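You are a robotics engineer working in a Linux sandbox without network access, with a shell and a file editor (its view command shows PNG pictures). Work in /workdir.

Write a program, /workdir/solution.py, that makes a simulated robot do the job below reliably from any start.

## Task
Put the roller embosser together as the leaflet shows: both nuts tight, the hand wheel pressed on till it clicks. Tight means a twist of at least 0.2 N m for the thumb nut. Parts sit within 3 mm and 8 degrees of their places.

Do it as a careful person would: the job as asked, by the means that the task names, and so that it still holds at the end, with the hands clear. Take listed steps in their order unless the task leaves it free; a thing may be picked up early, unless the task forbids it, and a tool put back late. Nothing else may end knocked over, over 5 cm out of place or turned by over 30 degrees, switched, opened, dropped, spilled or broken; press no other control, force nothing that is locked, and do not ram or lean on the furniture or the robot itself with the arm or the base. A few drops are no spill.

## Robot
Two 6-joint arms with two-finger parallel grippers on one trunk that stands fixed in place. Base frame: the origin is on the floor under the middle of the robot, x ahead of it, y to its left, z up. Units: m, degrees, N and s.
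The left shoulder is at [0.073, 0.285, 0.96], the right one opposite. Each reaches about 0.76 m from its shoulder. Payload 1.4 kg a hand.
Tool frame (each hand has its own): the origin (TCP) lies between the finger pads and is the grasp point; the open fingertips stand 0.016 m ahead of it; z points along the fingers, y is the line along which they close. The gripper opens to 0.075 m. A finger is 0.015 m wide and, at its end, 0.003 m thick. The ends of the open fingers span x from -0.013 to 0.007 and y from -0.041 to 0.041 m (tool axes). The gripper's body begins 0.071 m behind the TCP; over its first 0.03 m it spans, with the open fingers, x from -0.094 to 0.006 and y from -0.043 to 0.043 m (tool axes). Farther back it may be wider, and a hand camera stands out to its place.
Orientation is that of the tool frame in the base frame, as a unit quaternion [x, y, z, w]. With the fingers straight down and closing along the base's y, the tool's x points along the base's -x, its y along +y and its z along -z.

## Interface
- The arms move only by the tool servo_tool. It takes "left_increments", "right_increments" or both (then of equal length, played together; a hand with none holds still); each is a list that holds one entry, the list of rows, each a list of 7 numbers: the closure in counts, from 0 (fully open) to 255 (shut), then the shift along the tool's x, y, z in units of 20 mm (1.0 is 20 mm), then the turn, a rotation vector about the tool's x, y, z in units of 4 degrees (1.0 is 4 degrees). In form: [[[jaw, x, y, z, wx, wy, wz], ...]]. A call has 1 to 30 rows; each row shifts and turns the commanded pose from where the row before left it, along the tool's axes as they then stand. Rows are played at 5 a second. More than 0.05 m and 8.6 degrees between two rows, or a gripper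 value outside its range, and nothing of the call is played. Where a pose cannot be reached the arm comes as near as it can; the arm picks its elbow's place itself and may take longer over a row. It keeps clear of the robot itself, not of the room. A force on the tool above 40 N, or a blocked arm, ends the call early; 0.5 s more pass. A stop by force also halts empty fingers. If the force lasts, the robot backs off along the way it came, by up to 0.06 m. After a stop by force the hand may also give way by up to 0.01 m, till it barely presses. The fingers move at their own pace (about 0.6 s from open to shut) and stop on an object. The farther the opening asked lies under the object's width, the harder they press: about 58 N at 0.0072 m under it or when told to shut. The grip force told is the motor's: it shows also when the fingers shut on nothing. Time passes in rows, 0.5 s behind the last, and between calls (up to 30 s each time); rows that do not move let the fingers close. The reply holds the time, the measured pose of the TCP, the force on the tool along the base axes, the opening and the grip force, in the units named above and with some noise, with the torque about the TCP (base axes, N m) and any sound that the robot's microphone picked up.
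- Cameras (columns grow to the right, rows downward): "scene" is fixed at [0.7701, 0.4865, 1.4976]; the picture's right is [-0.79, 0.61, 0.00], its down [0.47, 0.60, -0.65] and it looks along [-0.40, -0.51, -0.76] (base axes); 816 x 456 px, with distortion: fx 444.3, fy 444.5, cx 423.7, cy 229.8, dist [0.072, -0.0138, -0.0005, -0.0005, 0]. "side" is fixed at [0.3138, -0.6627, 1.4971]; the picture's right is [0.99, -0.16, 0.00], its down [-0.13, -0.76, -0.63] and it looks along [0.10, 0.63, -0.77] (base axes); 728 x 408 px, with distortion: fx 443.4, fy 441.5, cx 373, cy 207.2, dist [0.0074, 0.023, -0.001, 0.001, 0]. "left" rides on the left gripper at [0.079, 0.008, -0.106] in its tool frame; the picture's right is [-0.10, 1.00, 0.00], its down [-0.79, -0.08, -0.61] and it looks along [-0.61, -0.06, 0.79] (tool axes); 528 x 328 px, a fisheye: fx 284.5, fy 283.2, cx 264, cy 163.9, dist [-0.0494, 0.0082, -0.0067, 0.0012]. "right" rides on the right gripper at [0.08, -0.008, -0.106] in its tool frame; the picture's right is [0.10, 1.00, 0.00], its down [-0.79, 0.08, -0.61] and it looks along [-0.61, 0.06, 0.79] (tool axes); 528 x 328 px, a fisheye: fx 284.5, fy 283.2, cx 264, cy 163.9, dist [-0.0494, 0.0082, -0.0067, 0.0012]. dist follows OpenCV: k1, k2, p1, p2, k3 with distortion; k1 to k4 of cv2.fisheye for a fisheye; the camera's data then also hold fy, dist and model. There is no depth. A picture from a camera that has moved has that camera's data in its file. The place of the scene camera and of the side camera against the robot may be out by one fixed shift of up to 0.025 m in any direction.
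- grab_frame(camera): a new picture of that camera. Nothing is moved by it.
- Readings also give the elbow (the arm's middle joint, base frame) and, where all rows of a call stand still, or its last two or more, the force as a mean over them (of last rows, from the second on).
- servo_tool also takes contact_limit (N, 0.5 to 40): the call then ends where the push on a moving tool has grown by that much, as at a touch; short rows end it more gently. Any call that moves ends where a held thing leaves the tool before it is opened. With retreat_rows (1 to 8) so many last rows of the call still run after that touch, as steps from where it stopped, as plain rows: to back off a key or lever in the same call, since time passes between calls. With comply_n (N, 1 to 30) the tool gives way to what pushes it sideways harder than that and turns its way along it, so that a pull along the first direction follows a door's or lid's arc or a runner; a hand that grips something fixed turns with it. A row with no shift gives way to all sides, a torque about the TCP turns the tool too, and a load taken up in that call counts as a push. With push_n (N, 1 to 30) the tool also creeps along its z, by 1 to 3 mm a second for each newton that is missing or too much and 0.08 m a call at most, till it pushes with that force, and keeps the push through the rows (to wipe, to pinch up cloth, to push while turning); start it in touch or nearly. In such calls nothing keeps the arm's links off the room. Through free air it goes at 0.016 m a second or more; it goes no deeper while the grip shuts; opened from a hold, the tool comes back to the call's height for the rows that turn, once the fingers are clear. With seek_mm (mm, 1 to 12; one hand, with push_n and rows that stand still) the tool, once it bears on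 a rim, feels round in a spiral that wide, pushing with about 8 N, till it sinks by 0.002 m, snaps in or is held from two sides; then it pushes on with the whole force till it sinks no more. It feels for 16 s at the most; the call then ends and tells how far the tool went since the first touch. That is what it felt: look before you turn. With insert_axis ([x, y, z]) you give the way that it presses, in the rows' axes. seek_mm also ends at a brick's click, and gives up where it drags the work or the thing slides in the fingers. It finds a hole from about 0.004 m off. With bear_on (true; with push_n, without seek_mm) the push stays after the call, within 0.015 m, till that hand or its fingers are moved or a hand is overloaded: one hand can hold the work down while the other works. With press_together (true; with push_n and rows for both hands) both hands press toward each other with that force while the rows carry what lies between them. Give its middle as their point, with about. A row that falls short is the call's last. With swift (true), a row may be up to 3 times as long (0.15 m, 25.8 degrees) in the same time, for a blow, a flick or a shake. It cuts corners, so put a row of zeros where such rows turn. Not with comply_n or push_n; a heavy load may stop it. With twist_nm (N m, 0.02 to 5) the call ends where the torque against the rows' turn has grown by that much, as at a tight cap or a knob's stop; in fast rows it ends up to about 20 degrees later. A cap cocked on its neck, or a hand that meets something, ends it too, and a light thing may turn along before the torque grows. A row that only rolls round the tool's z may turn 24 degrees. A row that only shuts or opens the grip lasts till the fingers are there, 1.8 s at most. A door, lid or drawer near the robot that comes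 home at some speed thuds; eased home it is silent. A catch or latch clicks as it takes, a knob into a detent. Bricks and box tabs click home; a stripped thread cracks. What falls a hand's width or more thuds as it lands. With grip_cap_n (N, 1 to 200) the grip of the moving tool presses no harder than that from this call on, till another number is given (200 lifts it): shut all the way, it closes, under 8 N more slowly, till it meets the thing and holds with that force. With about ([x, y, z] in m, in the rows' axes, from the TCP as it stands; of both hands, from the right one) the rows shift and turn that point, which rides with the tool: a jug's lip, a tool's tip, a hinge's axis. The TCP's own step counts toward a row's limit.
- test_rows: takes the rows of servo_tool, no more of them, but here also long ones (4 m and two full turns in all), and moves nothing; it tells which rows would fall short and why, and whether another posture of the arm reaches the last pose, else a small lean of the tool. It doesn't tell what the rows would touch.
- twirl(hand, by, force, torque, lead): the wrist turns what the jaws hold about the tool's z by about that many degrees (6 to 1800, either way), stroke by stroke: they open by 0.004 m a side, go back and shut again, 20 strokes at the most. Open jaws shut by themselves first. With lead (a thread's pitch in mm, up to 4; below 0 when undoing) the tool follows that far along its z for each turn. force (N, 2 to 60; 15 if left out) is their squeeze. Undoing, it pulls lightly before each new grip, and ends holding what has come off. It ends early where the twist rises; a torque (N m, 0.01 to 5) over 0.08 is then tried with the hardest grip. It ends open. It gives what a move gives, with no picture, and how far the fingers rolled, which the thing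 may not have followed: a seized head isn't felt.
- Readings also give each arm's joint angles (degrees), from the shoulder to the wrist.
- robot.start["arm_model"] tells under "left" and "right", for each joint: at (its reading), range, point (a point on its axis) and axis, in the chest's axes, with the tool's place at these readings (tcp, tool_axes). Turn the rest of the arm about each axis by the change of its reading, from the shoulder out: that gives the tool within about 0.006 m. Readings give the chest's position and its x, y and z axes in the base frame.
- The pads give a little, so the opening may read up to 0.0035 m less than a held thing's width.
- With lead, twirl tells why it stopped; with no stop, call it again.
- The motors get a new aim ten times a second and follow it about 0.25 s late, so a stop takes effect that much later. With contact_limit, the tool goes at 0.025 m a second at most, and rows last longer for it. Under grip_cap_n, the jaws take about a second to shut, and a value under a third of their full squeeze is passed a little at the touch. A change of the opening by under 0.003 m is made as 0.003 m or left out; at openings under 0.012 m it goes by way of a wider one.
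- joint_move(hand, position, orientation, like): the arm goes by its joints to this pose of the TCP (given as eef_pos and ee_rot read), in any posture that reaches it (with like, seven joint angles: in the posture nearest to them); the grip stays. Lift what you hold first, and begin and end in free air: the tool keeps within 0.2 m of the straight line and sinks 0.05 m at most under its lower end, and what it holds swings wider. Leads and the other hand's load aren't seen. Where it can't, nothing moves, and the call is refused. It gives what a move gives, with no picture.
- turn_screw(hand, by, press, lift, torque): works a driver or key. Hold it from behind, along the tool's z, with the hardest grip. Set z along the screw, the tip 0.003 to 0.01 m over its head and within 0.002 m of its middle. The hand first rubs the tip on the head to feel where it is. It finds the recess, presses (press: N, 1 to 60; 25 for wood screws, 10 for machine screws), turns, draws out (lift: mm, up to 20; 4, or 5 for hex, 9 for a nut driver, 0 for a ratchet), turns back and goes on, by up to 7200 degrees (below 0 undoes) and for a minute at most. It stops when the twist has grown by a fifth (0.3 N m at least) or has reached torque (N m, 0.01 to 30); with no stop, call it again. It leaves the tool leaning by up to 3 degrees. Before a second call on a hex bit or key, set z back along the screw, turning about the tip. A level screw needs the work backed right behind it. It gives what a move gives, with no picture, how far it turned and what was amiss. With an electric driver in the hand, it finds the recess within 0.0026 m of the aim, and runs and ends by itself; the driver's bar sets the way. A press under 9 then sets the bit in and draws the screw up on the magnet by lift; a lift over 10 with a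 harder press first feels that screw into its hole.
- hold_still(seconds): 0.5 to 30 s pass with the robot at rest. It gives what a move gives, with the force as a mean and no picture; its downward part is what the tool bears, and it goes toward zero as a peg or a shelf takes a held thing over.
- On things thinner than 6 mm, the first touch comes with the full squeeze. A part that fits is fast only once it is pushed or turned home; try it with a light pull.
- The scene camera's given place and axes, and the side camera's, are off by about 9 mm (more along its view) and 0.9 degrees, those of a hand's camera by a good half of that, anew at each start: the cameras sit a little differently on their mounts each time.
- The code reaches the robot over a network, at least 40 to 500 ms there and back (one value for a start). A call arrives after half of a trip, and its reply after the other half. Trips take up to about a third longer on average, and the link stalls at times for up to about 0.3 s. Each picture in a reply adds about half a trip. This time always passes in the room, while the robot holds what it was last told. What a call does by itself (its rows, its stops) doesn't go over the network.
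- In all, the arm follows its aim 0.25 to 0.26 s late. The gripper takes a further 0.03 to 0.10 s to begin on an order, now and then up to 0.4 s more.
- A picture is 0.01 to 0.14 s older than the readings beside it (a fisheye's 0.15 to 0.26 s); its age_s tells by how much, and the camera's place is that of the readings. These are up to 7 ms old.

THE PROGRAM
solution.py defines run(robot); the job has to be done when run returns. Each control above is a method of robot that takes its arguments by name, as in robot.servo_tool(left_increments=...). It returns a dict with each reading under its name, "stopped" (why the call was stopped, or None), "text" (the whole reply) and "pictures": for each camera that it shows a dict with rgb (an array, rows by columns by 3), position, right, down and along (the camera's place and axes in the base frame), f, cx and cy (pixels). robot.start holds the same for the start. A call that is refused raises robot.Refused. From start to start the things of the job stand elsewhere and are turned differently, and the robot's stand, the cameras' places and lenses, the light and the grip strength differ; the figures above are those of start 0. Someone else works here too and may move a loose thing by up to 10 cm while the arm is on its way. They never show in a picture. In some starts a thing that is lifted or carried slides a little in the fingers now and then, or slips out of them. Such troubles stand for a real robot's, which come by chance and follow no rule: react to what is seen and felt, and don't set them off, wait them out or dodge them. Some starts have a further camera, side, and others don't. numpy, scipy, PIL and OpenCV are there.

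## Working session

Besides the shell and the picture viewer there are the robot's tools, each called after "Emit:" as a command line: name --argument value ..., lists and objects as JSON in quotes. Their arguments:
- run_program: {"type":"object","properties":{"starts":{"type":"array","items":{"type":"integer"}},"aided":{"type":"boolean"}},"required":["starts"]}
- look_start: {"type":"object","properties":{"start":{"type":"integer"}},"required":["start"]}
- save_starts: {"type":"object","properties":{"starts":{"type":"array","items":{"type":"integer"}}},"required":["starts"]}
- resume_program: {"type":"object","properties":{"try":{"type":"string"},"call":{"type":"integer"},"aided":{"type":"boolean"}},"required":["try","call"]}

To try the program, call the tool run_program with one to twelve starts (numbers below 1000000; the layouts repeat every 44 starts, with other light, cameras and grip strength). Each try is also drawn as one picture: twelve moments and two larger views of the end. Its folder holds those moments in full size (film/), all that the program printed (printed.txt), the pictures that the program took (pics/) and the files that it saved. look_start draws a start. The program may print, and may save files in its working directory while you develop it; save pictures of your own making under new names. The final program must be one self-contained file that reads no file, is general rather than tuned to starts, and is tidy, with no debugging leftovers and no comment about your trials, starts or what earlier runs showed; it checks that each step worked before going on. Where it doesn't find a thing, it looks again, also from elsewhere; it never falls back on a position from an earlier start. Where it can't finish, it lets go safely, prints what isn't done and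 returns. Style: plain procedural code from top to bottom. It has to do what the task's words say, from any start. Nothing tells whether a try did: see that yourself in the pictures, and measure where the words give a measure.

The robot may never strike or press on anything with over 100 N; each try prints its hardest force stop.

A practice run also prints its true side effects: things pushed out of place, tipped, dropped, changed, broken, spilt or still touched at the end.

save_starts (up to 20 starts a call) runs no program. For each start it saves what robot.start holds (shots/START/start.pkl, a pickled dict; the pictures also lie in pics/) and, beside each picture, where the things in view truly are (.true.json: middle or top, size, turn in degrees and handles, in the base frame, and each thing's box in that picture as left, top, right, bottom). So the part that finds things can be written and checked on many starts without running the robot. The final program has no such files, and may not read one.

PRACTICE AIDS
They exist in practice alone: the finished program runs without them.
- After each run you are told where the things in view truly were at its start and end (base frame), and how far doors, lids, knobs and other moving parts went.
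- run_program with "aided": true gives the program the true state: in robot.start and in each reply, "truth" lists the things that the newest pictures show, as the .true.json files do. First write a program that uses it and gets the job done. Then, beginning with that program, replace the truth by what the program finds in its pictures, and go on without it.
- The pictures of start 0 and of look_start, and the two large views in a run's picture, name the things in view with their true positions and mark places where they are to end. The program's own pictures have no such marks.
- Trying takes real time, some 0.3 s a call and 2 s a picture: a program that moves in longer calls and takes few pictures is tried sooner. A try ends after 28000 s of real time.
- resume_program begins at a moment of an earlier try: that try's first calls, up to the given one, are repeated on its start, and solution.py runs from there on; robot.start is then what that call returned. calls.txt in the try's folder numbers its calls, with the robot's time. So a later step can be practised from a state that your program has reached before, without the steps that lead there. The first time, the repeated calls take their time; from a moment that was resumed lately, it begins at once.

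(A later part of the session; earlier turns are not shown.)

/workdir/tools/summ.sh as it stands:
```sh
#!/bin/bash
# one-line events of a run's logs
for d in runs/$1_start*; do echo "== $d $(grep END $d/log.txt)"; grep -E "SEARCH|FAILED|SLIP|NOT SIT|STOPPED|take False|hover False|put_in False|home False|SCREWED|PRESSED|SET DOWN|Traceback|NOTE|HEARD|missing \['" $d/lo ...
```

Emit:
run_program --starts '[86,104,152,176,248,270,322,374,420,469,517,569]' --aided true

```text
start 86: the program ran to its end; ended at 937 s after 559 calls; force stops 0; side effects: none; picture: runs/036_start86/film.png
truly, at the start (base frame, m): embosser frame middle [0.443, 0.076, 0.805], turned -62.0 degrees; half bearing middle [0.282, -0.223, 0.756], turned -175.0 degrees; double bearing middle [0.435, -0.099, 0.764], turned -81.0 degrees; half bearing middle [0.29, -0.292, 0.756], turned -90.0 degrees; spring pad middle [0.334, -0.239, 0.755], turned 13.0 degrees; half bearing middle [0.426, -0.338, 0.753], turned -53.0 degrees; double bearing middle [0.483, -0.366, 0.749], turned -72.0 degrees; half bearing middle [0.356, -0.13, 0.756], turned -90.0 degrees; spring pad middle [0.376, -0.345, 0.746], turned 111.0 degrees; rubber roller middle [0.304, 0.291, 0.764], turned 0.0 degrees; flower roller middle [0.381, 0.3, 0.764], turned -180.0 degrees; top bridge middle [0.529, 0.346, 0.752], turned 98.0 degrees; feed plate middle [0.5, -0.22, 0.762], turned -90.0 degrees; thumb nut middle [0.414, -0.278, 0.754], turned 163.0 degrees; thumb nut middle [0.27, -0.337, 0.751], turned -151.0 degrees; hand wheel middle [0.426, -0.14, 0.773], turned -180.0 degrees
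truly, at the end (base frame, m): embosser frame middle [0.401, 0.049, 0.805], turned 123.0 degrees; half bearing middle [0.431, -0.027, 0.78], turned 124.0 degrees; double bearing middle [0.431, -0.027, 0.802], turned -57.0 degrees; half bearing middle [0.431, -0.027, 0.824], turned -56.0 degrees; spring pad middle [0.43, -0.027, 0.837], turned 123.0 degrees; half bearing middle [0.342, 0.107, 0.78], turned -57.0 degrees; double bearing middle [0.343, 0.107, 0.802], turned -58.0 degrees; half bearing middle [0.343, 0.107, 0.824], turned -58.0 degrees; rubber roller middle [0.383, 0.047, 0.786], turned -146.0 degrees; flower roller middle [0.387, 0.04, 0.817], turned -146.0 degrees; top bridge middle [0.386, 0.039, 0.847], turned 123.0 degrees; feed plate middle [0.43, 0.068, 0.802], turned -56.0 degrees; thumb nut middle [0.448, -0.015, 0.855], turned -102.0 degrees; thumb nut middle [0.325, 0.095, 0.855], turned -30.0 degrees; hand wheel middle [0.33, 0.126, 0.786], turned 33.0 degrees; burnisher middle [0.285, -0.64, 0.752], turned -86.0 degrees

start 104: the program ran to its end; ended at 939 s after 572 calls; force stops 0; side effects: none; picture: runs/036_start104/film.png
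truly, at the start (base frame, m): embosser frame middle [0.353, 0.041, 0.805], turned 140.0 degrees; half bearing middle [0.306, -0.184, 0.756], turned -90.0 degrees; double bearing middle [0.185, -0.004, 0.76], turned -119.0 degrees; half bearing middle [0.24, -0.292, 0.756], turned -90.0 degrees; spring pad middle [0.373, -0.297, 0.755], turned 41.0 degrees; half bearing middle [0.339, -0.347, 0.747], turned 66.0 degrees; double bearing middle [0.36, -0.194, 0.764], turned -21.0 degrees; half bearing middle [0.306, -0.13, 0.756], turned -90.0 degrees; spring pad middle [0.43, -0.356, 0.746], turned 179.0 degrees; rubber roller middle [0.254, 0.29, 0.764], turned 0.0 degrees; flower roller middle [0.331, 0.3, 0.764], turned -180.0 degrees; top bridge middle [0.43, 0.389, 0.758], turned -76.0 degrees; feed plate middle [0.45, -0.22, 0.762], turned -90.0 degrees; thumb nut middle [0.289, -0.224, 0.754], turned 175.0 degrees; thumb nut middle [0.23, -0.362, 0.745], turned -121.0 degrees; hand wheel middle [0.376, -0.14, 0.773], turned -180.0 degrees
truly, at the end (base frame, m): embosser frame middle [0.4, 0.036, 0.805], turned 114.0 degrees; half bearing middle [0.416, -0.045, 0.78], turned -66.0 degrees; double bearing middle [0.351, 0.102, 0.802], turned 113.0 degrees; half bearing middle [0.351, 0.102, 0.824], turned -66.0 degrees; spring pad middle [0.416, -0.045, 0.837], turned 114.0 degrees; half bearing middle [0.351, 0.102, 0.78], turned 114.0 degrees; double bearing middle [0.416, -0.045, 0.802], turned -66.0 degrees; half bearing middle [0.416, -0.045, 0.824], turned -66.0 degrees; spring pad middle [0.352, 0.101, 0.837], turned -66.0 degrees; rubber roller middle [0.381, 0.036, 0.786], turned 24.0 degrees; flower roller middle [0.383, 0.029, 0.817], turned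 24.0 degrees; top bridge middle [0.383, 0.029, 0.847], turned -66.0 degrees; feed plate middle [0.432, 0.049, 0.802], turned -66.0 degrees; thumb nut middle [0.435, -0.036, 0.855], turned -93.0 degrees; thumb nut middle [0.332, 0.093, 0.855], turned -13.0 degrees; hand wheel middle [0.342, 0.122, 0.786], turned -156.0 degrees

start 152: the program ran to its end; ended at 1070 s after 684 calls; force stops 0; side effects: none; picture: runs/036_start152/film.png
truly, at the start (base frame, m): embosser frame middle [0.363, -0.046, 0.805], turned 86.0 degrees; half bearing middle [0.209, -0.283, 0.756], turned 69.0 degrees; double bearing middle [0.498, -0.138, 0.76], turned 74.0 degrees; half bearing middle [0.231, -0.335, 0.756], turned -90.0 degrees; spring pad middle [0.312, -0.332, 0.755], turned -94.0 degrees; half bearing middle [0.366, -0.378, 0.754], turned -158.0 degrees; double bearing middle [0.26, -0.3, 0.764], turned -95.0 degrees; half bearing middle [0.296, -0.173, 0.756], turned -90.0 degrees; spring pad middle [0.256, -0.41, 0.746], turned 53.0 degrees; rubber roller middle [0.242, 0.247, 0.764], turned 0.0 degrees; flower roller middle [0.318, 0.257, 0.764], turned -180.0 degrees; top bridge middle [0.433, 0.295, 0.758], turned 54.0 degrees; feed plate middle [0.441, -0.262, 0.762], turned -90.0 degrees; thumb nut middle [0.309, -0.243, 0.754], turned 63.0 degrees; thumb nut middle [0.414, -0.413, 0.745], turned 86.0 degrees; hand wheel middle [0.366, -0.182, 0.773], turned -180.0 degrees
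truly, at the end (base frame, m): embosser frame middle [0.399, 0.001, 0.805], turned 106.0 degrees; half bearing middle [0.359, 0.073, 0.78], turned -74.0 degrees; double bearing middle [0.36, 0.074, 0.802], turned -74.0 degrees; half bearing middle [0.359, 0.074, 0.824], turned 107.0 degrees; spring pad middle [0.405, -0.08, 0.837], turned -74.0 degrees; half bearing middle [0.405, -0.08, 0.78], turned -74.0 degrees; double bearing middle [0.405, -0.08, 0.802], turned -74.0 degrees; half bearing middle [0.405, -0.081, 0.824], turned -74.0 degrees; spring pad middle [0.36, 0.073, 0.837], turned -73.0 degrees; rubber roller middle [0.38, 0.006, 0.786], turned -164.0 degrees; flower roller middle [0.382, -0.003, 0.817], turned 16.0 degrees; top bridge middle [0.383, -0.004, 0.847], turned -74.0 degrees; feed plate middle [0.44, -0.262, 0.762], turned -90.0 degrees; thumb nut middle [0.366, -0.201, 0.754], turned 71.0 degrees; thumb nut middle [0.425, -0.074, 0.855], turned 172.0 degrees; hand wheel middle [0.365, -0.178, 0.773], turned -178.0 degrees
Stopped: no thumb nut was found
Not done: thumb nut, feed plate, hand wheel

start 176: the program ran to its end; ended at 242 s after 161 calls; force stops 0; side effects: none; picture: runs/036_start176/film.png
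truly, at the start (base frame, m): embosser frame middle [0.457, -0.013, 0.805], turned -145.0 degrees; half bearing middle [0.38, -0.279, 0.756], turned 3.0 degrees; double bearing middle [0.665, -0.282, 0.76], turned 113.0 degrees; half bearing middle [0.39, -0.342, 0.756], turned -90.0 degrees; spring pad middle [0.359, -0.226, 0.755], turned -160.0 degrees; half bearing middle [0.522, -0.377, 0.756], turned -32.0 degrees; double bearing middle [0.368, -0.414, 0.755], turned -108.0 degrees; half bearing middle [0.456, -0.18, 0.756], turned -90.0 degrees; spring pad middle [0.43, -0.315, 0.755], turned 0.0 degrees; rubber roller middle [0.404, 0.241, 0.764], turned 0.0 degrees; flower roller middle [0.481, 0.25, 0.764], turned -180.0 degrees; top bridge middle [0.637, 0.224, 0.752], turned 78.0 degrees; feed plate middle [0.6, -0.27, 0.762], turned -90.0 degrees; thumb nut middle [0.472, -0.399, 0.745], turned -137.0 degrees; thumb nut middle [0.53, -0.33, 0.754], turned 90.0 degrees; hand wheel middle [0.526, -0.19, 0.773], turned -180.0 degrees
truly, at the end (base frame, m): embosser frame middle [0.412, -0.019, 0.805], turned 121.0 degrees; half bearing middle [0.356, 0.041, 0.78], turned 121.0 degrees; double bearing middle [0.667, -0.281, 0.76], turned 115.0 degrees; half bearing middle [0.39, -0.342, 0.756], turned -90.0 degrees; spring pad middle [0.359, -0.226, 0.755], turned -160.0 degrees; half bearing middle [0.437, -0.097, 0.78], turned -59.0 degrees; double bearing middle [0.438, -0.097, 0.802], turned -59.0 degrees; half bearing middle [0.456, -0.18, 0.756], turned -90.0 degrees; spring pad middle [0.43, -0.315, 0.755], turned 0.0 degrees; rubber roller middle [0.392, -0.019, 0.787], turned -149.0 degrees; flower roller middle [0.481, 0.25, 0.764],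 turned -180.0 degrees; top bridge middle [0.637, 0.224, 0.752], turned 78.0 degrees; feed plate middle [0.566, -0.278, 0.76], turned -76.0 degrees; thumb nut middle [0.472, -0.399, 0.745], turned -137.0 degrees; thumb nut middle [0.53, -0.33, 0.754], turned 90.0 degrees; hand wheel middle [0.526, -0.19, 0.773], turned -180.0 degrees
Stopped: the double bearing can't be taken where it lies
Not done: double bearing, flower roller, upper half bearing, upper half bearing, spring pad, spring pad, top bridge, thumb nut, thumb nut, feed plate, hand wheel

start 248: the program ran to its end; ended at 841 s after 572 calls; force stops 0; side effects: none; picture: runs/036_start248/film.png
truly, at the start (base frame, m): embosser frame middle [0.485, -0.078, 0.805], turned 9.0 degrees; half bearing middle [0.424, -0.288, 0.756], turned -67.0 degrees; double bearing middle [0.674, -0.104, 0.764], turned -2.0 degrees; half bearing middle [0.44, -0.392, 0.756], turned -90.0 degrees; spring pad middle [0.521, -0.337, 0.755], turned 149.0 degrees; half bearing middle [0.405, -0.464, 0.747], turned 0.0 degrees; double bearing middle [0.67, -0.418, 0.764], turned -150.0 degrees; half bearing middle [0.506, -0.23, 0.756], turned -90.0 degrees; spring pad middle [0.573, -0.357, 0.755], turned 100.0 degrees; rubber roller middle [0.454, 0.19, 0.764], turned 0.0 degrees; flower roller middle [0.531, 0.2, 0.764], turned -180.0 degrees; top bridge middle [0.694, 0.196, 0.753], turned 84.0 degrees; feed plate middle [0.65, -0.32, 0.762], turned -90.0 degrees; thumb nut middle [0.549, -0.437, 0.751], turned -132.0 degrees; thumb nut middle [0.617, -0.426, 0.754], turned -104.0 degrees; hand wheel middle [0.576, -0.24, 0.773], turned -180.0 degrees
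truly, at the end (base frame, m): embosser frame middle [0.451, -0.06, 0.805], turned 118.0 degrees; half bearing middle [0.474, -0.139, 0.78], turned -61.0 degrees; double bearing middle [0.399, 0.0, 0.851], turned -62.0 degrees; half bearing middle [0.44, -0.392, 0.756], turned -90.0 degrees; spring pad middle [0.521, -0.337, 0.755], turned 148.0 degrees; half bearing middle [0.397, 0.002, 0.78], turned 118.0 degrees; double bearing middle [0.474, -0.139, 0.802], turned -61.0 degrees; half bearing middle [0.506, -0.23, 0.756], turned -90.0 degrees; spring pad middle [0.573, -0.357, 0.755], turned 100.0 degrees; rubber roller middle [0.431, -0.06, 0.787], turned -151.0 degrees; flower roller middle [0.531, 0.2, 0.764], turned 180.0 degrees; top bridge middle [0.695, 0.196, 0.753], turned 83.0 degrees; feed plate middle [0.65, -0.32, 0.762], turned -90.0 degrees; thumb nut middle [0.549, -0.438, 0.75], turned -132.0 degrees; thumb nut middle [0.617, -0.426, 0.754], turned -105.0 degrees; hand wheel middle [0.576, -0.24, 0.773], turned 180.0 degrees
Stopped: no double bearing was found
Not done: double bearing, flower roller, upper half bearing, upper half bearing, spring pad, spring pad, top bridge, thumb nut, thumb nut, feed plate, hand wheel

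start 270: the program ran to its end; ended at 242 s after 133 calls; force stops 0; side effects: none; picture: runs/036_start270/film.png
truly, at the start (base frame, m): embosser frame middle [0.482, -0.028, 0.805], turned 19.0 degrees; half bearing middle [0.435, -0.323, 0.756], turned 167.0 degrees; double bearing middle [0.265, 0.013, 0.749], turned 179.0 degrees; half bearing middle [0.324, -0.308, 0.756], turned -93.0 degrees; spring pad middle [0.315, -0.41, 0.746], turned 82.0 degrees; half bearing middle [0.377, -0.302, 0.756], turned -175.0 degrees; double bearing middle [0.395, -0.412, 0.755], turned 3.0 degrees; half bearing middle [0.398, -0.15, 0.756], turned -93.0 degrees; spring pad middle [0.393, -0.258, 0.755], turned -93.0 degrees; rubber roller middle [0.366, 0.273, 0.764], turned -3.0 degrees; flower roller middle [0.443, 0.279, 0.764], turned 177.0 degrees; top bridge middle [0.59, 0.33, 0.757], turned -15.0 degrees; feed plate middle [0.538, -0.246, 0.762], turned -93.0 degrees; thumb nut middle [0.442, -0.264, 0.754], turned 173.0 degrees; thumb nut middle [0.552, -0.389, 0.745], turned -150.0 degrees; hand wheel middle [0.467, -0.163, 0.773], turned 177.0 degrees
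truly, at the end (base frame, m): embosser frame middle [0.435, 0.02, 0.805], turned 122.0 degrees; half bearing middle [0.463, -0.057, 0.78], turned 122.0 degrees; double bearing middle [0.265, 0.013, 0.749], turned 179.0 degrees; half bearing middle [0.324, -0.308, 0.756], turned -93.0 degrees; spring pad middle [0.315, -0.41, 0.746], turned 82.0 degrees; half bearing middle [0.378, 0.079, 0.78], turned -58.0 degrees; double bearing middle [0.463, -0.057, 0.802], turned 122.0 degrees; half bearing middle [0.398, -0.15, 0.756], turned -93.0 degrees; spring pad middle [0.393, -0.258, 0.755], turned -93.0 degrees; rubber roller middle [0.416, 0.02, 0.787], turned -148.0 degrees; flower roller middle [0.443, 0.279, 0.764], turned 177.0 degrees; top bridge middle [0.591, 0.33, 0.757], turned -15.0 degrees; feed plate middle [0.538, -0.246, 0.762], turned -93.0 degrees; thumb nut middle [0.442, -0.264, 0.754], turned 173.0 degrees; thumb nut middle [0.552, -0.389, 0.745], turned -150.0 degrees; hand wheel middle [0.467, -0.163, 0.773], turned 177.0 degrees
Stopped: the double bearing can't be taken where it lies
Not done: double bearing, flower roller, upper half bearing, upper half bearing, spring pad, spring pad, top bridge, thumb nut, thumb nut, feed plate, hand wheel

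start 322: the program ran to its end; ended at 913 s after 619 calls; force stops 0; side effects: none; picture: runs/036_start322/film.png
truly, at the start (base frame, m): embosser frame middle [0.359, 0.112, 0.805], turned -159.0 degrees; half bearing middle [0.29, -0.144, 0.756], turned -148.0 degrees; double bearing middle [0.288, -0.006, 0.764], turned 80.0 degrees; half bearing middle [0.292, -0.209, 0.756], turned -93.0 degrees; spring pad middle [0.373, -0.293, 0.746], turned 83.0 degrees; half bearing middle [0.321, -0.304, 0.747], turned 70.0 degrees; double bearing middle [0.438, -0.277, 0.749], turned 137.0 degrees; half bearing middle [0.365, -0.05, 0.756], turned -93.0 degrees; spring pad middle [0.451, -0.19, 0.755], turned -22.0 degrees; rubber roller middle [0.331, 0.373, 0.764], turned -3.0 degrees; flower roller middle [0.408, 0.379, 0.764], turned 177.0 degrees; top bridge middle [0.542, 0.455, 0.759], turned -154.0 degrees; feed plate middle [0.505, -0.146, 0.762], turned -93.0 degrees; thumb nut middle [0.519, -0.291, 0.745], turned 160.0 degrees; thumb nut middle [0.257, -0.306, 0.745], turned 35.0 degrees; hand wheel middle [0.434, -0.063, 0.773], turned 177.0 degrees
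truly, at the end (base frame, m): embosser frame middle [0.402, 0.111, 0.805], turned 123.0 degrees; half bearing middle [0.343, 0.17, 0.78], turned -58.0 degrees; double bearing middle [0.43, 0.034, 0.802], turned 123.0 degrees; half bearing middle [0.344, 0.17, 0.824], turned 122.0 degrees; spring pad middle [0.43, 0.035, 0.837], turned 123.0 degrees; half bearing middle [0.43, 0.034, 0.78], turned 123.0 degrees; double bearing middle [0.343, 0.17, 0.802], turned -58.0 degrees; half bearing middle [0.431, 0.034, 0.824], turned -57.0 degrees; spring pad middle [0.344, 0.169, 0.837], turned -58.0 degrees; rubber roller middle [0.383, 0.109, 0.786], turned 33.0 degrees; flower roller middle [0.387, 0.103, 0.817], turned -147.0 degrees; top bridge middle [0.386, 0.102, 0.847], turned 122.0 degrees; feed plate middle [0.43, 0.13, 0.802], turned -57.0 degrees; thumb nut middle [0.326, 0.158, 0.855], turned 28.0 degrees; thumb nut middle [0.448, 0.046, 0.855], turned 171.0 degrees; hand wheel middle [0.331, 0.188, 0.786], turned -147.0 degrees

start 374: the program ran to its end; ended at 1055 s after 566 calls; force stops 0; side effects: none; picture: runs/036_start374/film.png
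truly, at the start (base frame, m): embosser frame middle [0.344, 0.103, 0.805], turned 26.0 degrees; half bearing middle [0.441, -0.265, 0.747], turned 76.0 degrees; double bearing middle [0.498, 0.193, 0.764], turned -132.0 degrees; half bearing middle [0.29, -0.192, 0.756], turned -90.0 degrees; spring pad middle [0.309, -0.121, 0.755], turned 18.0 degrees; half bearing middle [0.373, -0.245, 0.749], turned 145.0 degrees; double bearing middle [0.497, -0.262, 0.749], turned 63.0 degrees; half bearing middle [0.356, -0.03, 0.756], turned -90.0 degrees; spring pad middle [0.325, -0.246, 0.746], turned 77.0 degrees; rubber roller middle [0.304, 0.39, 0.764], turned 0.0 degrees; flower roller middle [0.381, 0.4, 0.764], turned -180.0 degrees; top bridge middle [0.499, 0.445, 0.759], turned -113.0 degrees; feed plate middle [0.5, -0.12, 0.762], turned -90.0 degrees; thumb nut middle [0.403, -0.177, 0.754], turned -101.0 degrees; thumb nut middle [0.381, -0.126, 0.754], turned 4.0 degrees; hand wheel middle [0.426, -0.04, 0.773], turned -180.0 degrees
truly, at the end (base frame, m): embosser frame middle [0.405, 0.135, 0.805], turned 120.0 degrees; half bearing middle [0.431, 0.057, 0.78], turned 120.0 degrees; double bearing middle [0.431, 0.057, 0.802], turned -60.0 degrees; half bearing middle [0.35, 0.196, 0.824], turned 120.0 degrees; spring pad middle [0.43, 0.058, 0.837], turned 120.0 degrees; half bearing middle [0.35, 0.196, 0.78], turned -60.0 degrees; double bearing middle [0.35, 0.196, 0.802], turned 120.0 degrees; half bearing middle [0.431, 0.057, 0.824], turned -60.0 degrees; spring pad middle [0.35, 0.196, 0.837], turned 120.0 degrees; rubber roller middle [0.386, 0.134, 0.786], turned -150.0 degrees; flower roller middle [0.39, 0.126, 0.817], turned 30.0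 degrees; top bridge middle [0.39, 0.126, 0.847], turned 120.0 degrees; feed plate middle [0.435, 0.152, 0.802], turned -59.0 degrees; thumb nut middle [0.332, 0.185, 0.855], turned 167.0 degrees; thumb nut middle [0.448, 0.068, 0.855], turned 69.0 degrees; hand wheel middle [0.339, 0.215, 0.786], turned 30.0 degrees

start 420: the program ran to its end; ended at 863 s after 559 calls; force stops 0; side effects: none; picture: runs/036_start420/film.png
truly, at the start (base frame, m): embosser frame middle [0.494, -0.026, 0.805], turned 141.0 degrees; half bearing middle [0.347, -0.447, 0.749], turned 110.0 degrees; double bearing middle [0.301, -0.031, 0.76], turned -92.0 degrees; half bearing middle [0.342, -0.387, 0.756], turned -90.0 degrees; spring pad middle [0.428, -0.384, 0.755], turned -139.0 degrees; half bearing middle [0.342, -0.333, 0.756], turned -90.0 degrees; double bearing middle [0.479, -0.43, 0.76], turned 6.0 degrees; half bearing middle [0.408, -0.225, 0.756], turned -90.0 degrees; spring pad middle [0.47, -0.319, 0.755], turned -18.0 degrees; rubber roller middle [0.357, 0.196, 0.764], turned 0.0 degrees; flower roller middle [0.434, 0.205, 0.764], turned 180.0 degrees; top bridge middle [0.574, 0.27, 0.758], turned 168.0 degrees; feed plate middle [0.552, -0.315, 0.762], turned -90.0 degrees; thumb nut middle [0.496, -0.368, 0.754], turned -121.0 degrees; thumb nut middle [0.398, -0.458, 0.745], turned 66.0 degrees; hand wheel middle [0.478, -0.235, 0.773], turned 180.0 degrees
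truly, at the end (base frame, m): embosser frame middle [0.414, -0.041, 0.805], turned 124.0 degrees; half bearing middle [0.355, 0.016, 0.78], turned -56.0 degrees; double bearing middle [0.355, 0.015, 0.802], turned -56.0 degrees; half bearing middle [0.355, 0.015, 0.824], turned -57.0 degrees; spring pad middle [0.445, -0.118, 0.837], turned -56.0 degrees; half bearing middle [0.445, -0.118, 0.78], turned -56.0 degrees; double bearing middle [0.445, -0.118, 0.802], turned 124.0 degrees; half bearing middle [0.445, -0.118, 0.824], turned -56.0 degrees; spring pad middle [0.355, 0.015, 0.837], turned -57.0 degrees; rubber roller middle [0.396, -0.044, 0.786], turned 34.0 degrees; flower roller middle [0.4, -0.052, 0.817], turned 34.0 degrees; top bridge middle [0.4, -0.051, 0.847], turned 124.0 degrees; feed plate middle [0.443, -0.022, 0.802], turned -56.0 degrees; thumb nut middle [0.338, 0.003, 0.855], turned -84.0 degrees; thumb nut middle [0.462, -0.106, 0.855], turned 155.0 degrees; hand wheel middle [0.342, 0.034, 0.786], turned 34.0 degrees

start 469: the program ran to its end; ended at 702 s after 427 calls; force stops 0; side effects: none; picture: runs/036_start469/film.png
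truly, at the start (base frame, m): embosser frame middle [0.446, 0.073, 0.805], turned 37.0 degrees; half bearing middle [0.548, -0.289, 0.749], turned -172.0 degrees; double bearing middle [0.607, 0.015, 0.764], turned 167.0 degrees; half bearing middle [0.416, -0.235, 0.756], turned -89.0 degrees; spring pad middle [0.5, -0.125, 0.755], turned 180.0 degrees; half bearing middle [0.387, -0.307, 0.747], turned 63.0 degrees; double bearing middle [0.404, -0.179, 0.764], turned 102.0 degrees; half bearing middle [0.479, -0.072, 0.756], turned -89.0 degrees; spring pad middle [0.494, -0.254, 0.755], turned -50.0 degrees; rubber roller middle [0.418, 0.347, 0.764], turned 1.0 degrees; flower roller middle [0.495, 0.359, 0.764], turned -179.0 degrees; top bridge middle [0.656, 0.371, 0.752], turned 0.0 degrees; feed plate middle [0.625, -0.159, 0.762], turned -89.0 degrees; thumb nut middle [0.533, -0.191, 0.754], turned -17.0 degrees; thumb nut middle [0.609, -0.257, 0.754], turned -169.0 degrees; hand wheel middle [0.549, -0.08, 0.773], turned -179.0 degrees
truly, at the end (base frame, m): embosser frame middle [0.425, 0.096, 0.805], turned 122.0 degrees; half bearing middle [0.368, 0.155, 0.78], turned 122.0 degrees; double bearing middle [0.367, 0.156, 0.85], turned 128.0 degrees; half bearing middle [0.416, -0.235, 0.756], turned -89.0 degrees; spring pad middle [0.5, -0.125, 0.755], turned 180.0 degrees; half bearing middle [0.452, 0.019, 0.78], turned 122.0 degrees; double bearing middle [0.453, 0.019, 0.802], turned 122.0 degrees; half bearing middle [0.479, -0.072, 0.756], turned -89.0 degrees; spring pad middle [0.494, -0.253, 0.755], turned -50.0 degrees; rubber roller middle [0.405, 0.096, 0.787], turned -148.0 degrees; flower roller middle [0.495, 0.359, 0.764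], turned -179.0 degrees; top bridge middle [0.656, 0.371, 0.752], turned 0.0 degrees; feed plate middle [0.625, -0.159, 0.762], turned -89.0 degrees; thumb nut middle [0.534, -0.19, 0.754], turned -17.0 degrees; thumb nut middle [0.609, -0.257, 0.754], turned -169.0 degrees; hand wheel middle [0.549, -0.08, 0.773], turned -179.0 degrees
Stopped: the double bearing can't be taken where it lies
Not done: double bearing, flower roller, upper half bearing, upper half bearing, spring pad, spring pad, top bridge, thumb nut, thumb nut, feed plate, hand wheel

start 517: the program ran to its end; ended at 859 s after 570 calls; force stops 0; side effects: none; picture: runs/036_start517/film.png
truly, at the start (base frame, m): embosser frame middle [0.351, 0.02, 0.805], turned 35.0 degrees; half bearing middle [0.456, -0.361, 0.752], turned -93.0 degrees; double bearing middle [0.554, -0.149, 0.764], turned 114.0 degrees; half bearing middle [0.304, -0.313, 0.756], turned -91.0 degrees; spring pad middle [0.267, -0.396, 0.746], turned 94.0 degrees; half bearing middle [0.319, -0.393, 0.747], turned -108.0 degrees; double bearing middle [0.414, -0.374, 0.749], turned 2.0 degrees; half bearing middle [0.372, -0.152, 0.756], turned -91.0 degrees; spring pad middle [0.311, -0.273, 0.755], turned 100.0 degrees; rubber roller middle [0.327, 0.269, 0.764], turned -1.0 degrees; flower roller middle [0.403, 0.278, 0.764], turned 179.0 degrees; top bridge middle [0.56, 0.344, 0.752], turned -144.0 degrees; feed plate middle [0.515, -0.244, 0.762], turned -91.0 degrees; thumb nut middle [0.357, -0.271, 0.754], turned 17.0 degrees; thumb nut middle [0.526, -0.399, 0.745], turned 159.0 degrees; hand wheel middle [0.442, -0.163, 0.773], turned 179.0 degrees
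truly, at the end (base frame, m): embosser frame middle [0.401, 0.011, 0.805], turned 120.0 degrees; half bearing middle [0.346, 0.071, 0.78], turned -61.0 degrees; double bearing middle [0.427, -0.068, 0.802], turned 120.0 degrees; half bearing middle [0.427, -0.068, 0.824], turned -60.0 degrees; spring pad middle [0.346, 0.071, 0.837], turned 120.0 degrees; half bearing middle [0.427, -0.068, 0.78], turned -60.0 degrees; double bearing middle [0.346, 0.071, 0.802], turned 119.0 degrees; half bearing middle [0.346, 0.071, 0.824], turned -61.0 degrees; spring pad middle [0.427, -0.068, 0.837], turned 120.0 degrees; rubber roller middle [0.382, 0.009, 0.786], turned -150.0 degrees; flower roller middle [0.386, 0.002, 0.817], turned 30.0 degrees; top bridge middle [0.386, 0.002, 0.847], turned 120.0 degrees; feed plate middle [0.431, 0.028, 0.802], turned -60.0 degrees; thumb nut middle [0.444, -0.057, 0.855], turned 89.0 degrees; thumb nut middle [0.328, 0.06, 0.855], turned -167.0 degrees; hand wheel middle [0.334, 0.091, 0.786], turned 30.0 degrees

start 569: the program ran to its end; ended at 855 s after 539 calls; force stops 0; side effects: none; picture: runs/036_start569/film.png
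truly, at the start (base frame, m): embosser frame middle [0.381, 0.056, 0.805], turned 151.0 degrees; half bearing middle [0.391, -0.202, 0.756], turned -6.0 degrees; double bearing middle [0.227, -0.125, 0.755], turned 14.0 degrees; half bearing middle [0.29, -0.242, 0.756], turned -90.0 degrees; spring pad middle [0.356, -0.306, 0.746], turned 151.0 degrees; half bearing middle [0.274, -0.294, 0.749], turned 175.0 degrees; double bearing middle [0.446, -0.309, 0.755], turned 173.0 degrees; half bearing middle [0.356, -0.08, 0.756], turned -90.0 degrees; spring pad middle [0.337, -0.212, 0.755], turned 5.0 degrees; rubber roller middle [0.304, 0.341, 0.764], turned 0.0 degrees; flower roller middle [0.381, 0.35, 0.764], turned -180.0 degrees; top bridge middle [0.547, 0.265, 0.752], turned 95.0 degrees; feed plate middle [0.5, -0.17, 0.762], turned -90.0 degrees; thumb nut middle [0.286, -0.182, 0.754], turned 107.0 degrees; thumb nut middle [0.34, -0.154, 0.754], turned -154.0 degrees; hand wheel middle [0.426, -0.09, 0.773], turned -180.0 degrees
truly, at the end (base frame, m): embosser frame middle [0.401, 0.091, 0.805], turned 124.0 degrees; half bearing middle [0.432, 0.014, 0.78], turned -56.0 degrees; double bearing middle [0.432, 0.014, 0.802], turned 124.0 degrees; half bearing middle [0.342, 0.148, 0.824], turned 123.0 degrees; spring pad middle [0.431, 0.015, 0.837], turned 124.0 degrees; half bearing middle [0.342, 0.148, 0.78], turned 124.0 degrees; double bearing middle [0.342, 0.148, 0.802], turned 123.0 degrees; half bearing middle [0.432, 0.015, 0.824], turned -56.0 degrees; spring pad middle [0.343, 0.147, 0.837], turned -56.0 degrees; rubber roller middle [0.383, 0.088, 0.786], turned -146.0 degrees; flower roller middle [0.387, 0.08, 0.817], turned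 34.0 degrees; top bridge middle [0.387, 0.081, 0.847], turned 124.0 degrees; feed plate middle [0.43, 0.11, 0.802], turned -56.0 degrees; thumb nut middle [0.449, 0.026, 0.855], turned -47.0 degrees; thumb nut middle [0.325, 0.136, 0.855], turned -7.0 degrees; hand wheel middle [0.33, 0.167, 0.786], turned -146.0 degrees
```

```bash
cd /workdir; tools/summ.sh 036 110 | grep -v "SET DOWN\|heard: snap\|SCREWED True\|PRESSED True" | awk '/^==/{n=0} n++<14'
```

```text
== runs/036_start104 [572] END t=939 cpu 61
[30] SURVEY t=56 fra61 bri67 rub44 flo45 fee69 whe59 pad51 pad62 hal50 hal52 hal51 hal54 dou54 nut80 nut72 mis
[153] SEARCH double None t=230
[207] SEARCHED double 0 t=311
== runs/036_start152 [684] END t=1070 cpu 96
[288] DOES NOT SIT
[374] STOPPED servo_tool stopped in row 1 (left hand): the held thing left the tool; the commanded pose is now
[374] SLIP lag [ 0. -0. -0.  0.  0.  0.] F [-2.1, 0.5, -0.7] T [-0.01, -0.05, 0.02] w 0.0 stopped in row 1 (le
[376] SEARCH bridge [0.43 0.29 0.75] t=564
[380] SEARCHED bridge 0 t=569
[409] STOPPED servo_tool stopped in row 5 (right hand): the held thing left the tool; the commanded pose is no
[409] SLIP lag [-0.  0.  0.  0.  0.  0.] F [-1.1, -0.2, -0.9] T [0.02, -0.01, -0.01] w 0.0 stopped in row 5 (r
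[411] SEARCH nut [ 0.46 -0.29  0.75] t=613
[415] SEARCHED nut 0 t=616
[424] STOPPED servo_tool stopped in row 5 (right hand): the held thing left the tool; the commanded pose is no
[424] SLIP lag [-0. -0.  0.  0.  0.  0.] F [1.4, 0.0, 0.3] T [0.03, -0.02, 0.0] w 0.0 stopped in row 5 (right 
[432] SEARCH nut [ 0.43 -0.08  0.75] t=638
[531] SEARCHED nut 1 t=789
== runs/036_start176 [161] END t=242 cpu 41
[158] take False w 38.0 False
== runs/036_start248 [572] END t=841 cpu 107
[221] SEARCH double [0.4  0.   0.75] t=302
[320] SEARCHED double 1 t=449
[320] DOES NOT SIT
[320] SEARCH double None t=449
[373] SEARCHED double 0 t=524
[376] hover False 0.16 [ 0.09  6.37  0.08 -1.65  2.88 -0.96] match 0.55 beyond [ 1.34  1.5   0.09  0.04 -0.12 
[376] SEARCH double [0.39 0.05 0.75] t=534
[478] SEARCHED double 1 t=690
[478] SEARCH double None t=690
[571] SEARCHED double 1 t=837
== runs/036_start270 [133] END t=242 cpu 32
== runs/036_start322 [619] END t=914 cpu 51
[91] take False w 39.3 False
[179] DOES NOT SIT
== runs/036_start374 [566] END t=1055 cpu 65
[58] hover False 0.14 [ 14.74   6.24   9.05 -49.22  84.34  67.96] match 0.68 beyond [-0.6  -0.22 -0.17  0.03 -
[58] SEARCH half [ 0.45 -0.26  0.75] t=112
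[62] SEARCHED half 0 t=117
[495] STOPPED servo_tool stopped in row 5 (right hand): the held thing left the tool; the commanded pose is no
[495] SLIP lag [-0. -0.  0.  0.  0.  0.] F [-0.7, -0.2, 0.3] T [0.02, 0.02, -0.04] w 0.0 stopped in row 5 (rig
[497] SEARCH feed [ 0.39 -0.14  0.75] t=933
[501] SEARCHED feed 0 t=938
== runs/036_start420 [559] END t=863 cpu 58
[63] STOPPED servo_tool stopped in row 6 (right hand): the held thing left the tool; the commanded pose is now
[63] SLIP lag [-0.  0. -0.  0.  0.  0.] F [0.2, 0.3, -0.4] T [-0.02, -0.04, 0.03] w 0.0 stopped in row 6 (righ
[65] SEARCH half [ 0.43 -0.22  0.75] t=111
[69] SEARCHED half 0 t=114
[185] hover False 0.33 [ 14.52  13.87  -5.48 -61.99  73.63 -61.91] match 0.78 beyond [-0.19  0.7   0.13 -0.02 
[185] SEARCH double [0.41 0.31 0.75] t=278
[189] SEARCHED double 0 t=282
== runs/036_start469 [427] END t=702 cpu 133
[223] SEARCH double [0.37 0.16 0.75] t=327
[228] SEARCHED double 0 t=336
[228] DOES NOT SIT
[230] hover False 0.33 [ -4.44  14.01   4.1    2.89 -23.44  -0.05] match 0.53 beyond [-0.82  0.94  0.46  0.21 
[230] SEARCH double [0.35 0.21 0.75] t=348
[234] SEARCHED double 0 t=354
[236] hover False 0.17 [-0.77  6.21  0.4  -0.39 -2.78  0.68] match 0.58 beyond [-0.84  1.08 -0.78  0.16 -0.05 
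[236] SEARCH double [0.36 0.2  0.75] t=362
[240] SEARCHED double 0 t=369
[242] hover False 0.15 [-0.16  1.82  0.02 -1.36  1.35 -0.77] match 0.59 beyond [-0.66  0.93 -0.36  0.16 -0.08 
[242] SEARCH double [0.36 0.19 0.75] t=376
[246] SEARCHED double 0 t=383
[248] hover False 0.08 [-7.36 -3.36  1.11  1.95 -2.79 -1.04] match 0.56 beyond [-0.48  1.51 -0.51  0.18 -0.07 
== runs/036_start517 [570] END t=858 cpu 54
[73] take False w 44.2 False
[209] hover False 0.10 [-11.96 -13.95   2.86 -70.87 -67.54  68.97] match 0.78 beyond [-0.91 -0.56  0.2  -0.04 
[209] SEARCH half [ 0.29 -0.33  0.75] t=290
[213] SEARCHED half 0 t=294
[397] STOPPED servo_tool stopped in row 1 (right hand): the held thing left the tool; the commanded pose is no
[397] SLIP lag [0. 0. 0. 0. 0. 0.] F [-4.5, 0.2, 1.2] T [0.06, 0.03, 0.0] w 0.0 stopped in row 1 (right hand):
[399] SEARCH nut [ 0.52 -0.4   0.75] t=567
[403] SEARCHED nut 0 t=570
[498]   home False [-2.27 -3.98  5.84]
[502]   home False [-1.01 -3.22  5.45]
[506]   home False [ 0.41 -2.19  5.22]
[513]   home False [1.17 6.82 6.52]
== runs/036_start569 [539] END t=855 cpu 58
[75] TRAVEL FAILED right [  0.29  -0.62 -68.78  -0.12   0.17   0.02]
[81] NOTE heard: thud
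[92] STOPPED servo_tool stopped in row 1 (left hand): the held thing left the tool; the commanded pose is now 
[92] SLIP lag [ 0. -0.  0.  0.  0.  0.] F [0.2, -0.3, -0.7] T [0.01, 0.0, -0.03] w 0.0 stopped in row 1 (left 
[94] SEARCH half [0.29 0.04 0.75] t=154
[98] SEARCHED half 0 t=157
== runs/036_start86 [559] END t=937 cpu 55
[153] TRAVEL FAILED right [ -0.81   1.14 -66.67  -0.03   0.23  -0.06]
[159] NOTE heard: thud
[163] hover False 0.03 [-14.39 -13.34   0.    -0.    -0.   -83.53] match 0.62 beyond [-0.67  0.13 -0.24 -0.08 
[163] SEARCH double [ 0.28 -0.11  0.75] t=256
[168] SEARCHED double 0 t=266
[188] hover False 0.02 [ 15.47 -10.8    1.01 -53.19  72.78   9.53] match 0.67 beyond [-0.49 -0.89  0.29 -0.03 
[188] SEARCH double [ 0.31 -0.1   0.75] t=303
[192] SEARCHED double 0 t=307
```

```bash
cd /workdir && sed -n '/SEAT 3/,$p' runs/036_start176/log.txt | grep -v '   r[0-9]' | cut -c1-190; echo; sed -n '/SEAT 4/,$p' runs/036_start270/log.txt | grep -v '   r[0-9]' | cut -c1-190; grep "SURVEY\|FRAME AT\|DRAG" runs/036_start270/log.txt
```

```text
[122] ==== SEAT 3 double bearing t=179
[122] PLAN double t=179 cpu 0.2 right cost 4 moves 1 rise 0.5 open 33 w 19 skew 0
[125] hover True 0.58 [-0.67  0.63 -0.26 -0.01  0.   -0.89] match 0.71 beyond [ 4.61 -2.68  1.76 -0.25 -0.63 -0.32]
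[132] take True w 18.2 [0.09 0.   0.1  0.   0.07 0.  ]
[134] look F0.61 [1.54 1.23 0.23] P0.58/484 slip [ 2.11 -0.09  1.21 -0.05 -1.97  0.05] at [ 2.02  6.76 72.26 -2.19 -0.12 -0.18] true [(array([ 2.5,  6.9, 72. ]), 2)]
[140]   enter 57.0 -> 51.8
[143]   slide_down 0.5 -> 0.4
[143]   slip_past_collar 0.5 -> 0.4
[143]   home True [-0.39 -0.42  0.43]
[145] put_in True
[147] look F0.51 [-1.85 -0.15 -0.15]
[147] CHECK true [(array([-0.3,  0.4,  0. ]), 0)]
[147]   fit True 0.57 c1.00 [-0.06 -0.17  0.16 -0.36 -0.32 -0.28]
[147]   fit True 0.21 c0.89 [-0.06 -0.2   4.7  -0.05  0.1  -0.54]
[147] SAVED s3
[147] ==== SEAT 4 double bearing t=210
[147] PLAN double t=210 cpu 4.6 right cost 102 moves 2 rise 4.3 open 38 w 19 skew 12
[150] hover True 0.65 [ 4.7   0.98  1.8  -3.48  1.58  1.05] match 0.20 beyond [-5.04 -1.42 -5.15 -0.7   0.69  0.58]
[158] take False w 38.0 False
[158] PLAN double t=228 cpu 4.3 right cost 105 moves 2 rise 8.4 open 33 w 19 skew 0
[160] hover True 0.41 [16.08 -3.54 -1.99 50.47 12.46 72.01] match 0.05 beyond [ 2.35 -0.27  2.56  0.15 -0.31 -0.2 ]
[160] PLAN double t=234 cpu 4.2 None
[161] END t=242 cpu 41

[132] ==== SEAT 4 double bearing t=230
[132] PLAN double t=230 cpu 6.8 None
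[133] END t=242 cpu 32
[24] SURVEY t=34 fra58 bri62 rub38 flo51 fee67 whe67 pad64 pad56 hal52 hal51 hal50 hal57 dou52 dou57 nut82 nut79 missing []
[26] DRAG right 31 0.06 [-44.42  39.81   0.    -0.     0.   103.36]
[38] FRAME AT [435.86  21.68 747.5 ] 121.82700734332144 t=83
```

```bash
cd /workdir && python3 - <<'E'
import cv2,numpy as np,glob
fs=['runs/036_start176/150_hover_double.jpg','runs/036_start176/160_hover_double.jpg']
ims=[cv2.imread(f) for f in fs]
cv2.imwrite('scratch/v.png',np.vstack([i[:560] for i in ims]))
E
sed -n '145,162p' runs/036_start176/calls.txt; grep SURVEY runs/036_start176/log.txt
```

```text
145 207.0 s servo_tool
146 210.3 s servo_tool
147 210.4 s grab_frame
148 218.4 s servo_tool
149 219.6 s servo_tool
150 219.7 s grab_frame
151 220.9 s servo_tool
152 221.9 s servo_tool
153 222.7 s servo_tool
154 223.7 s servo_tool
155 224.6 s servo_tool
156 225.6 s servo_tool
157 226.8 s servo_tool
158 228.1 s servo_tool
159 234.0 s servo_tool
160 234.1 s grab_frame
161 241.9 s servo_tool
[24] SURVEY t=28 fra65 bri61 rub43 flo47 fee64 whe65 pad56 pad57 hal52 hal55 hal54 hal55 dou56 dou45 nut84 nut78 missing []
```

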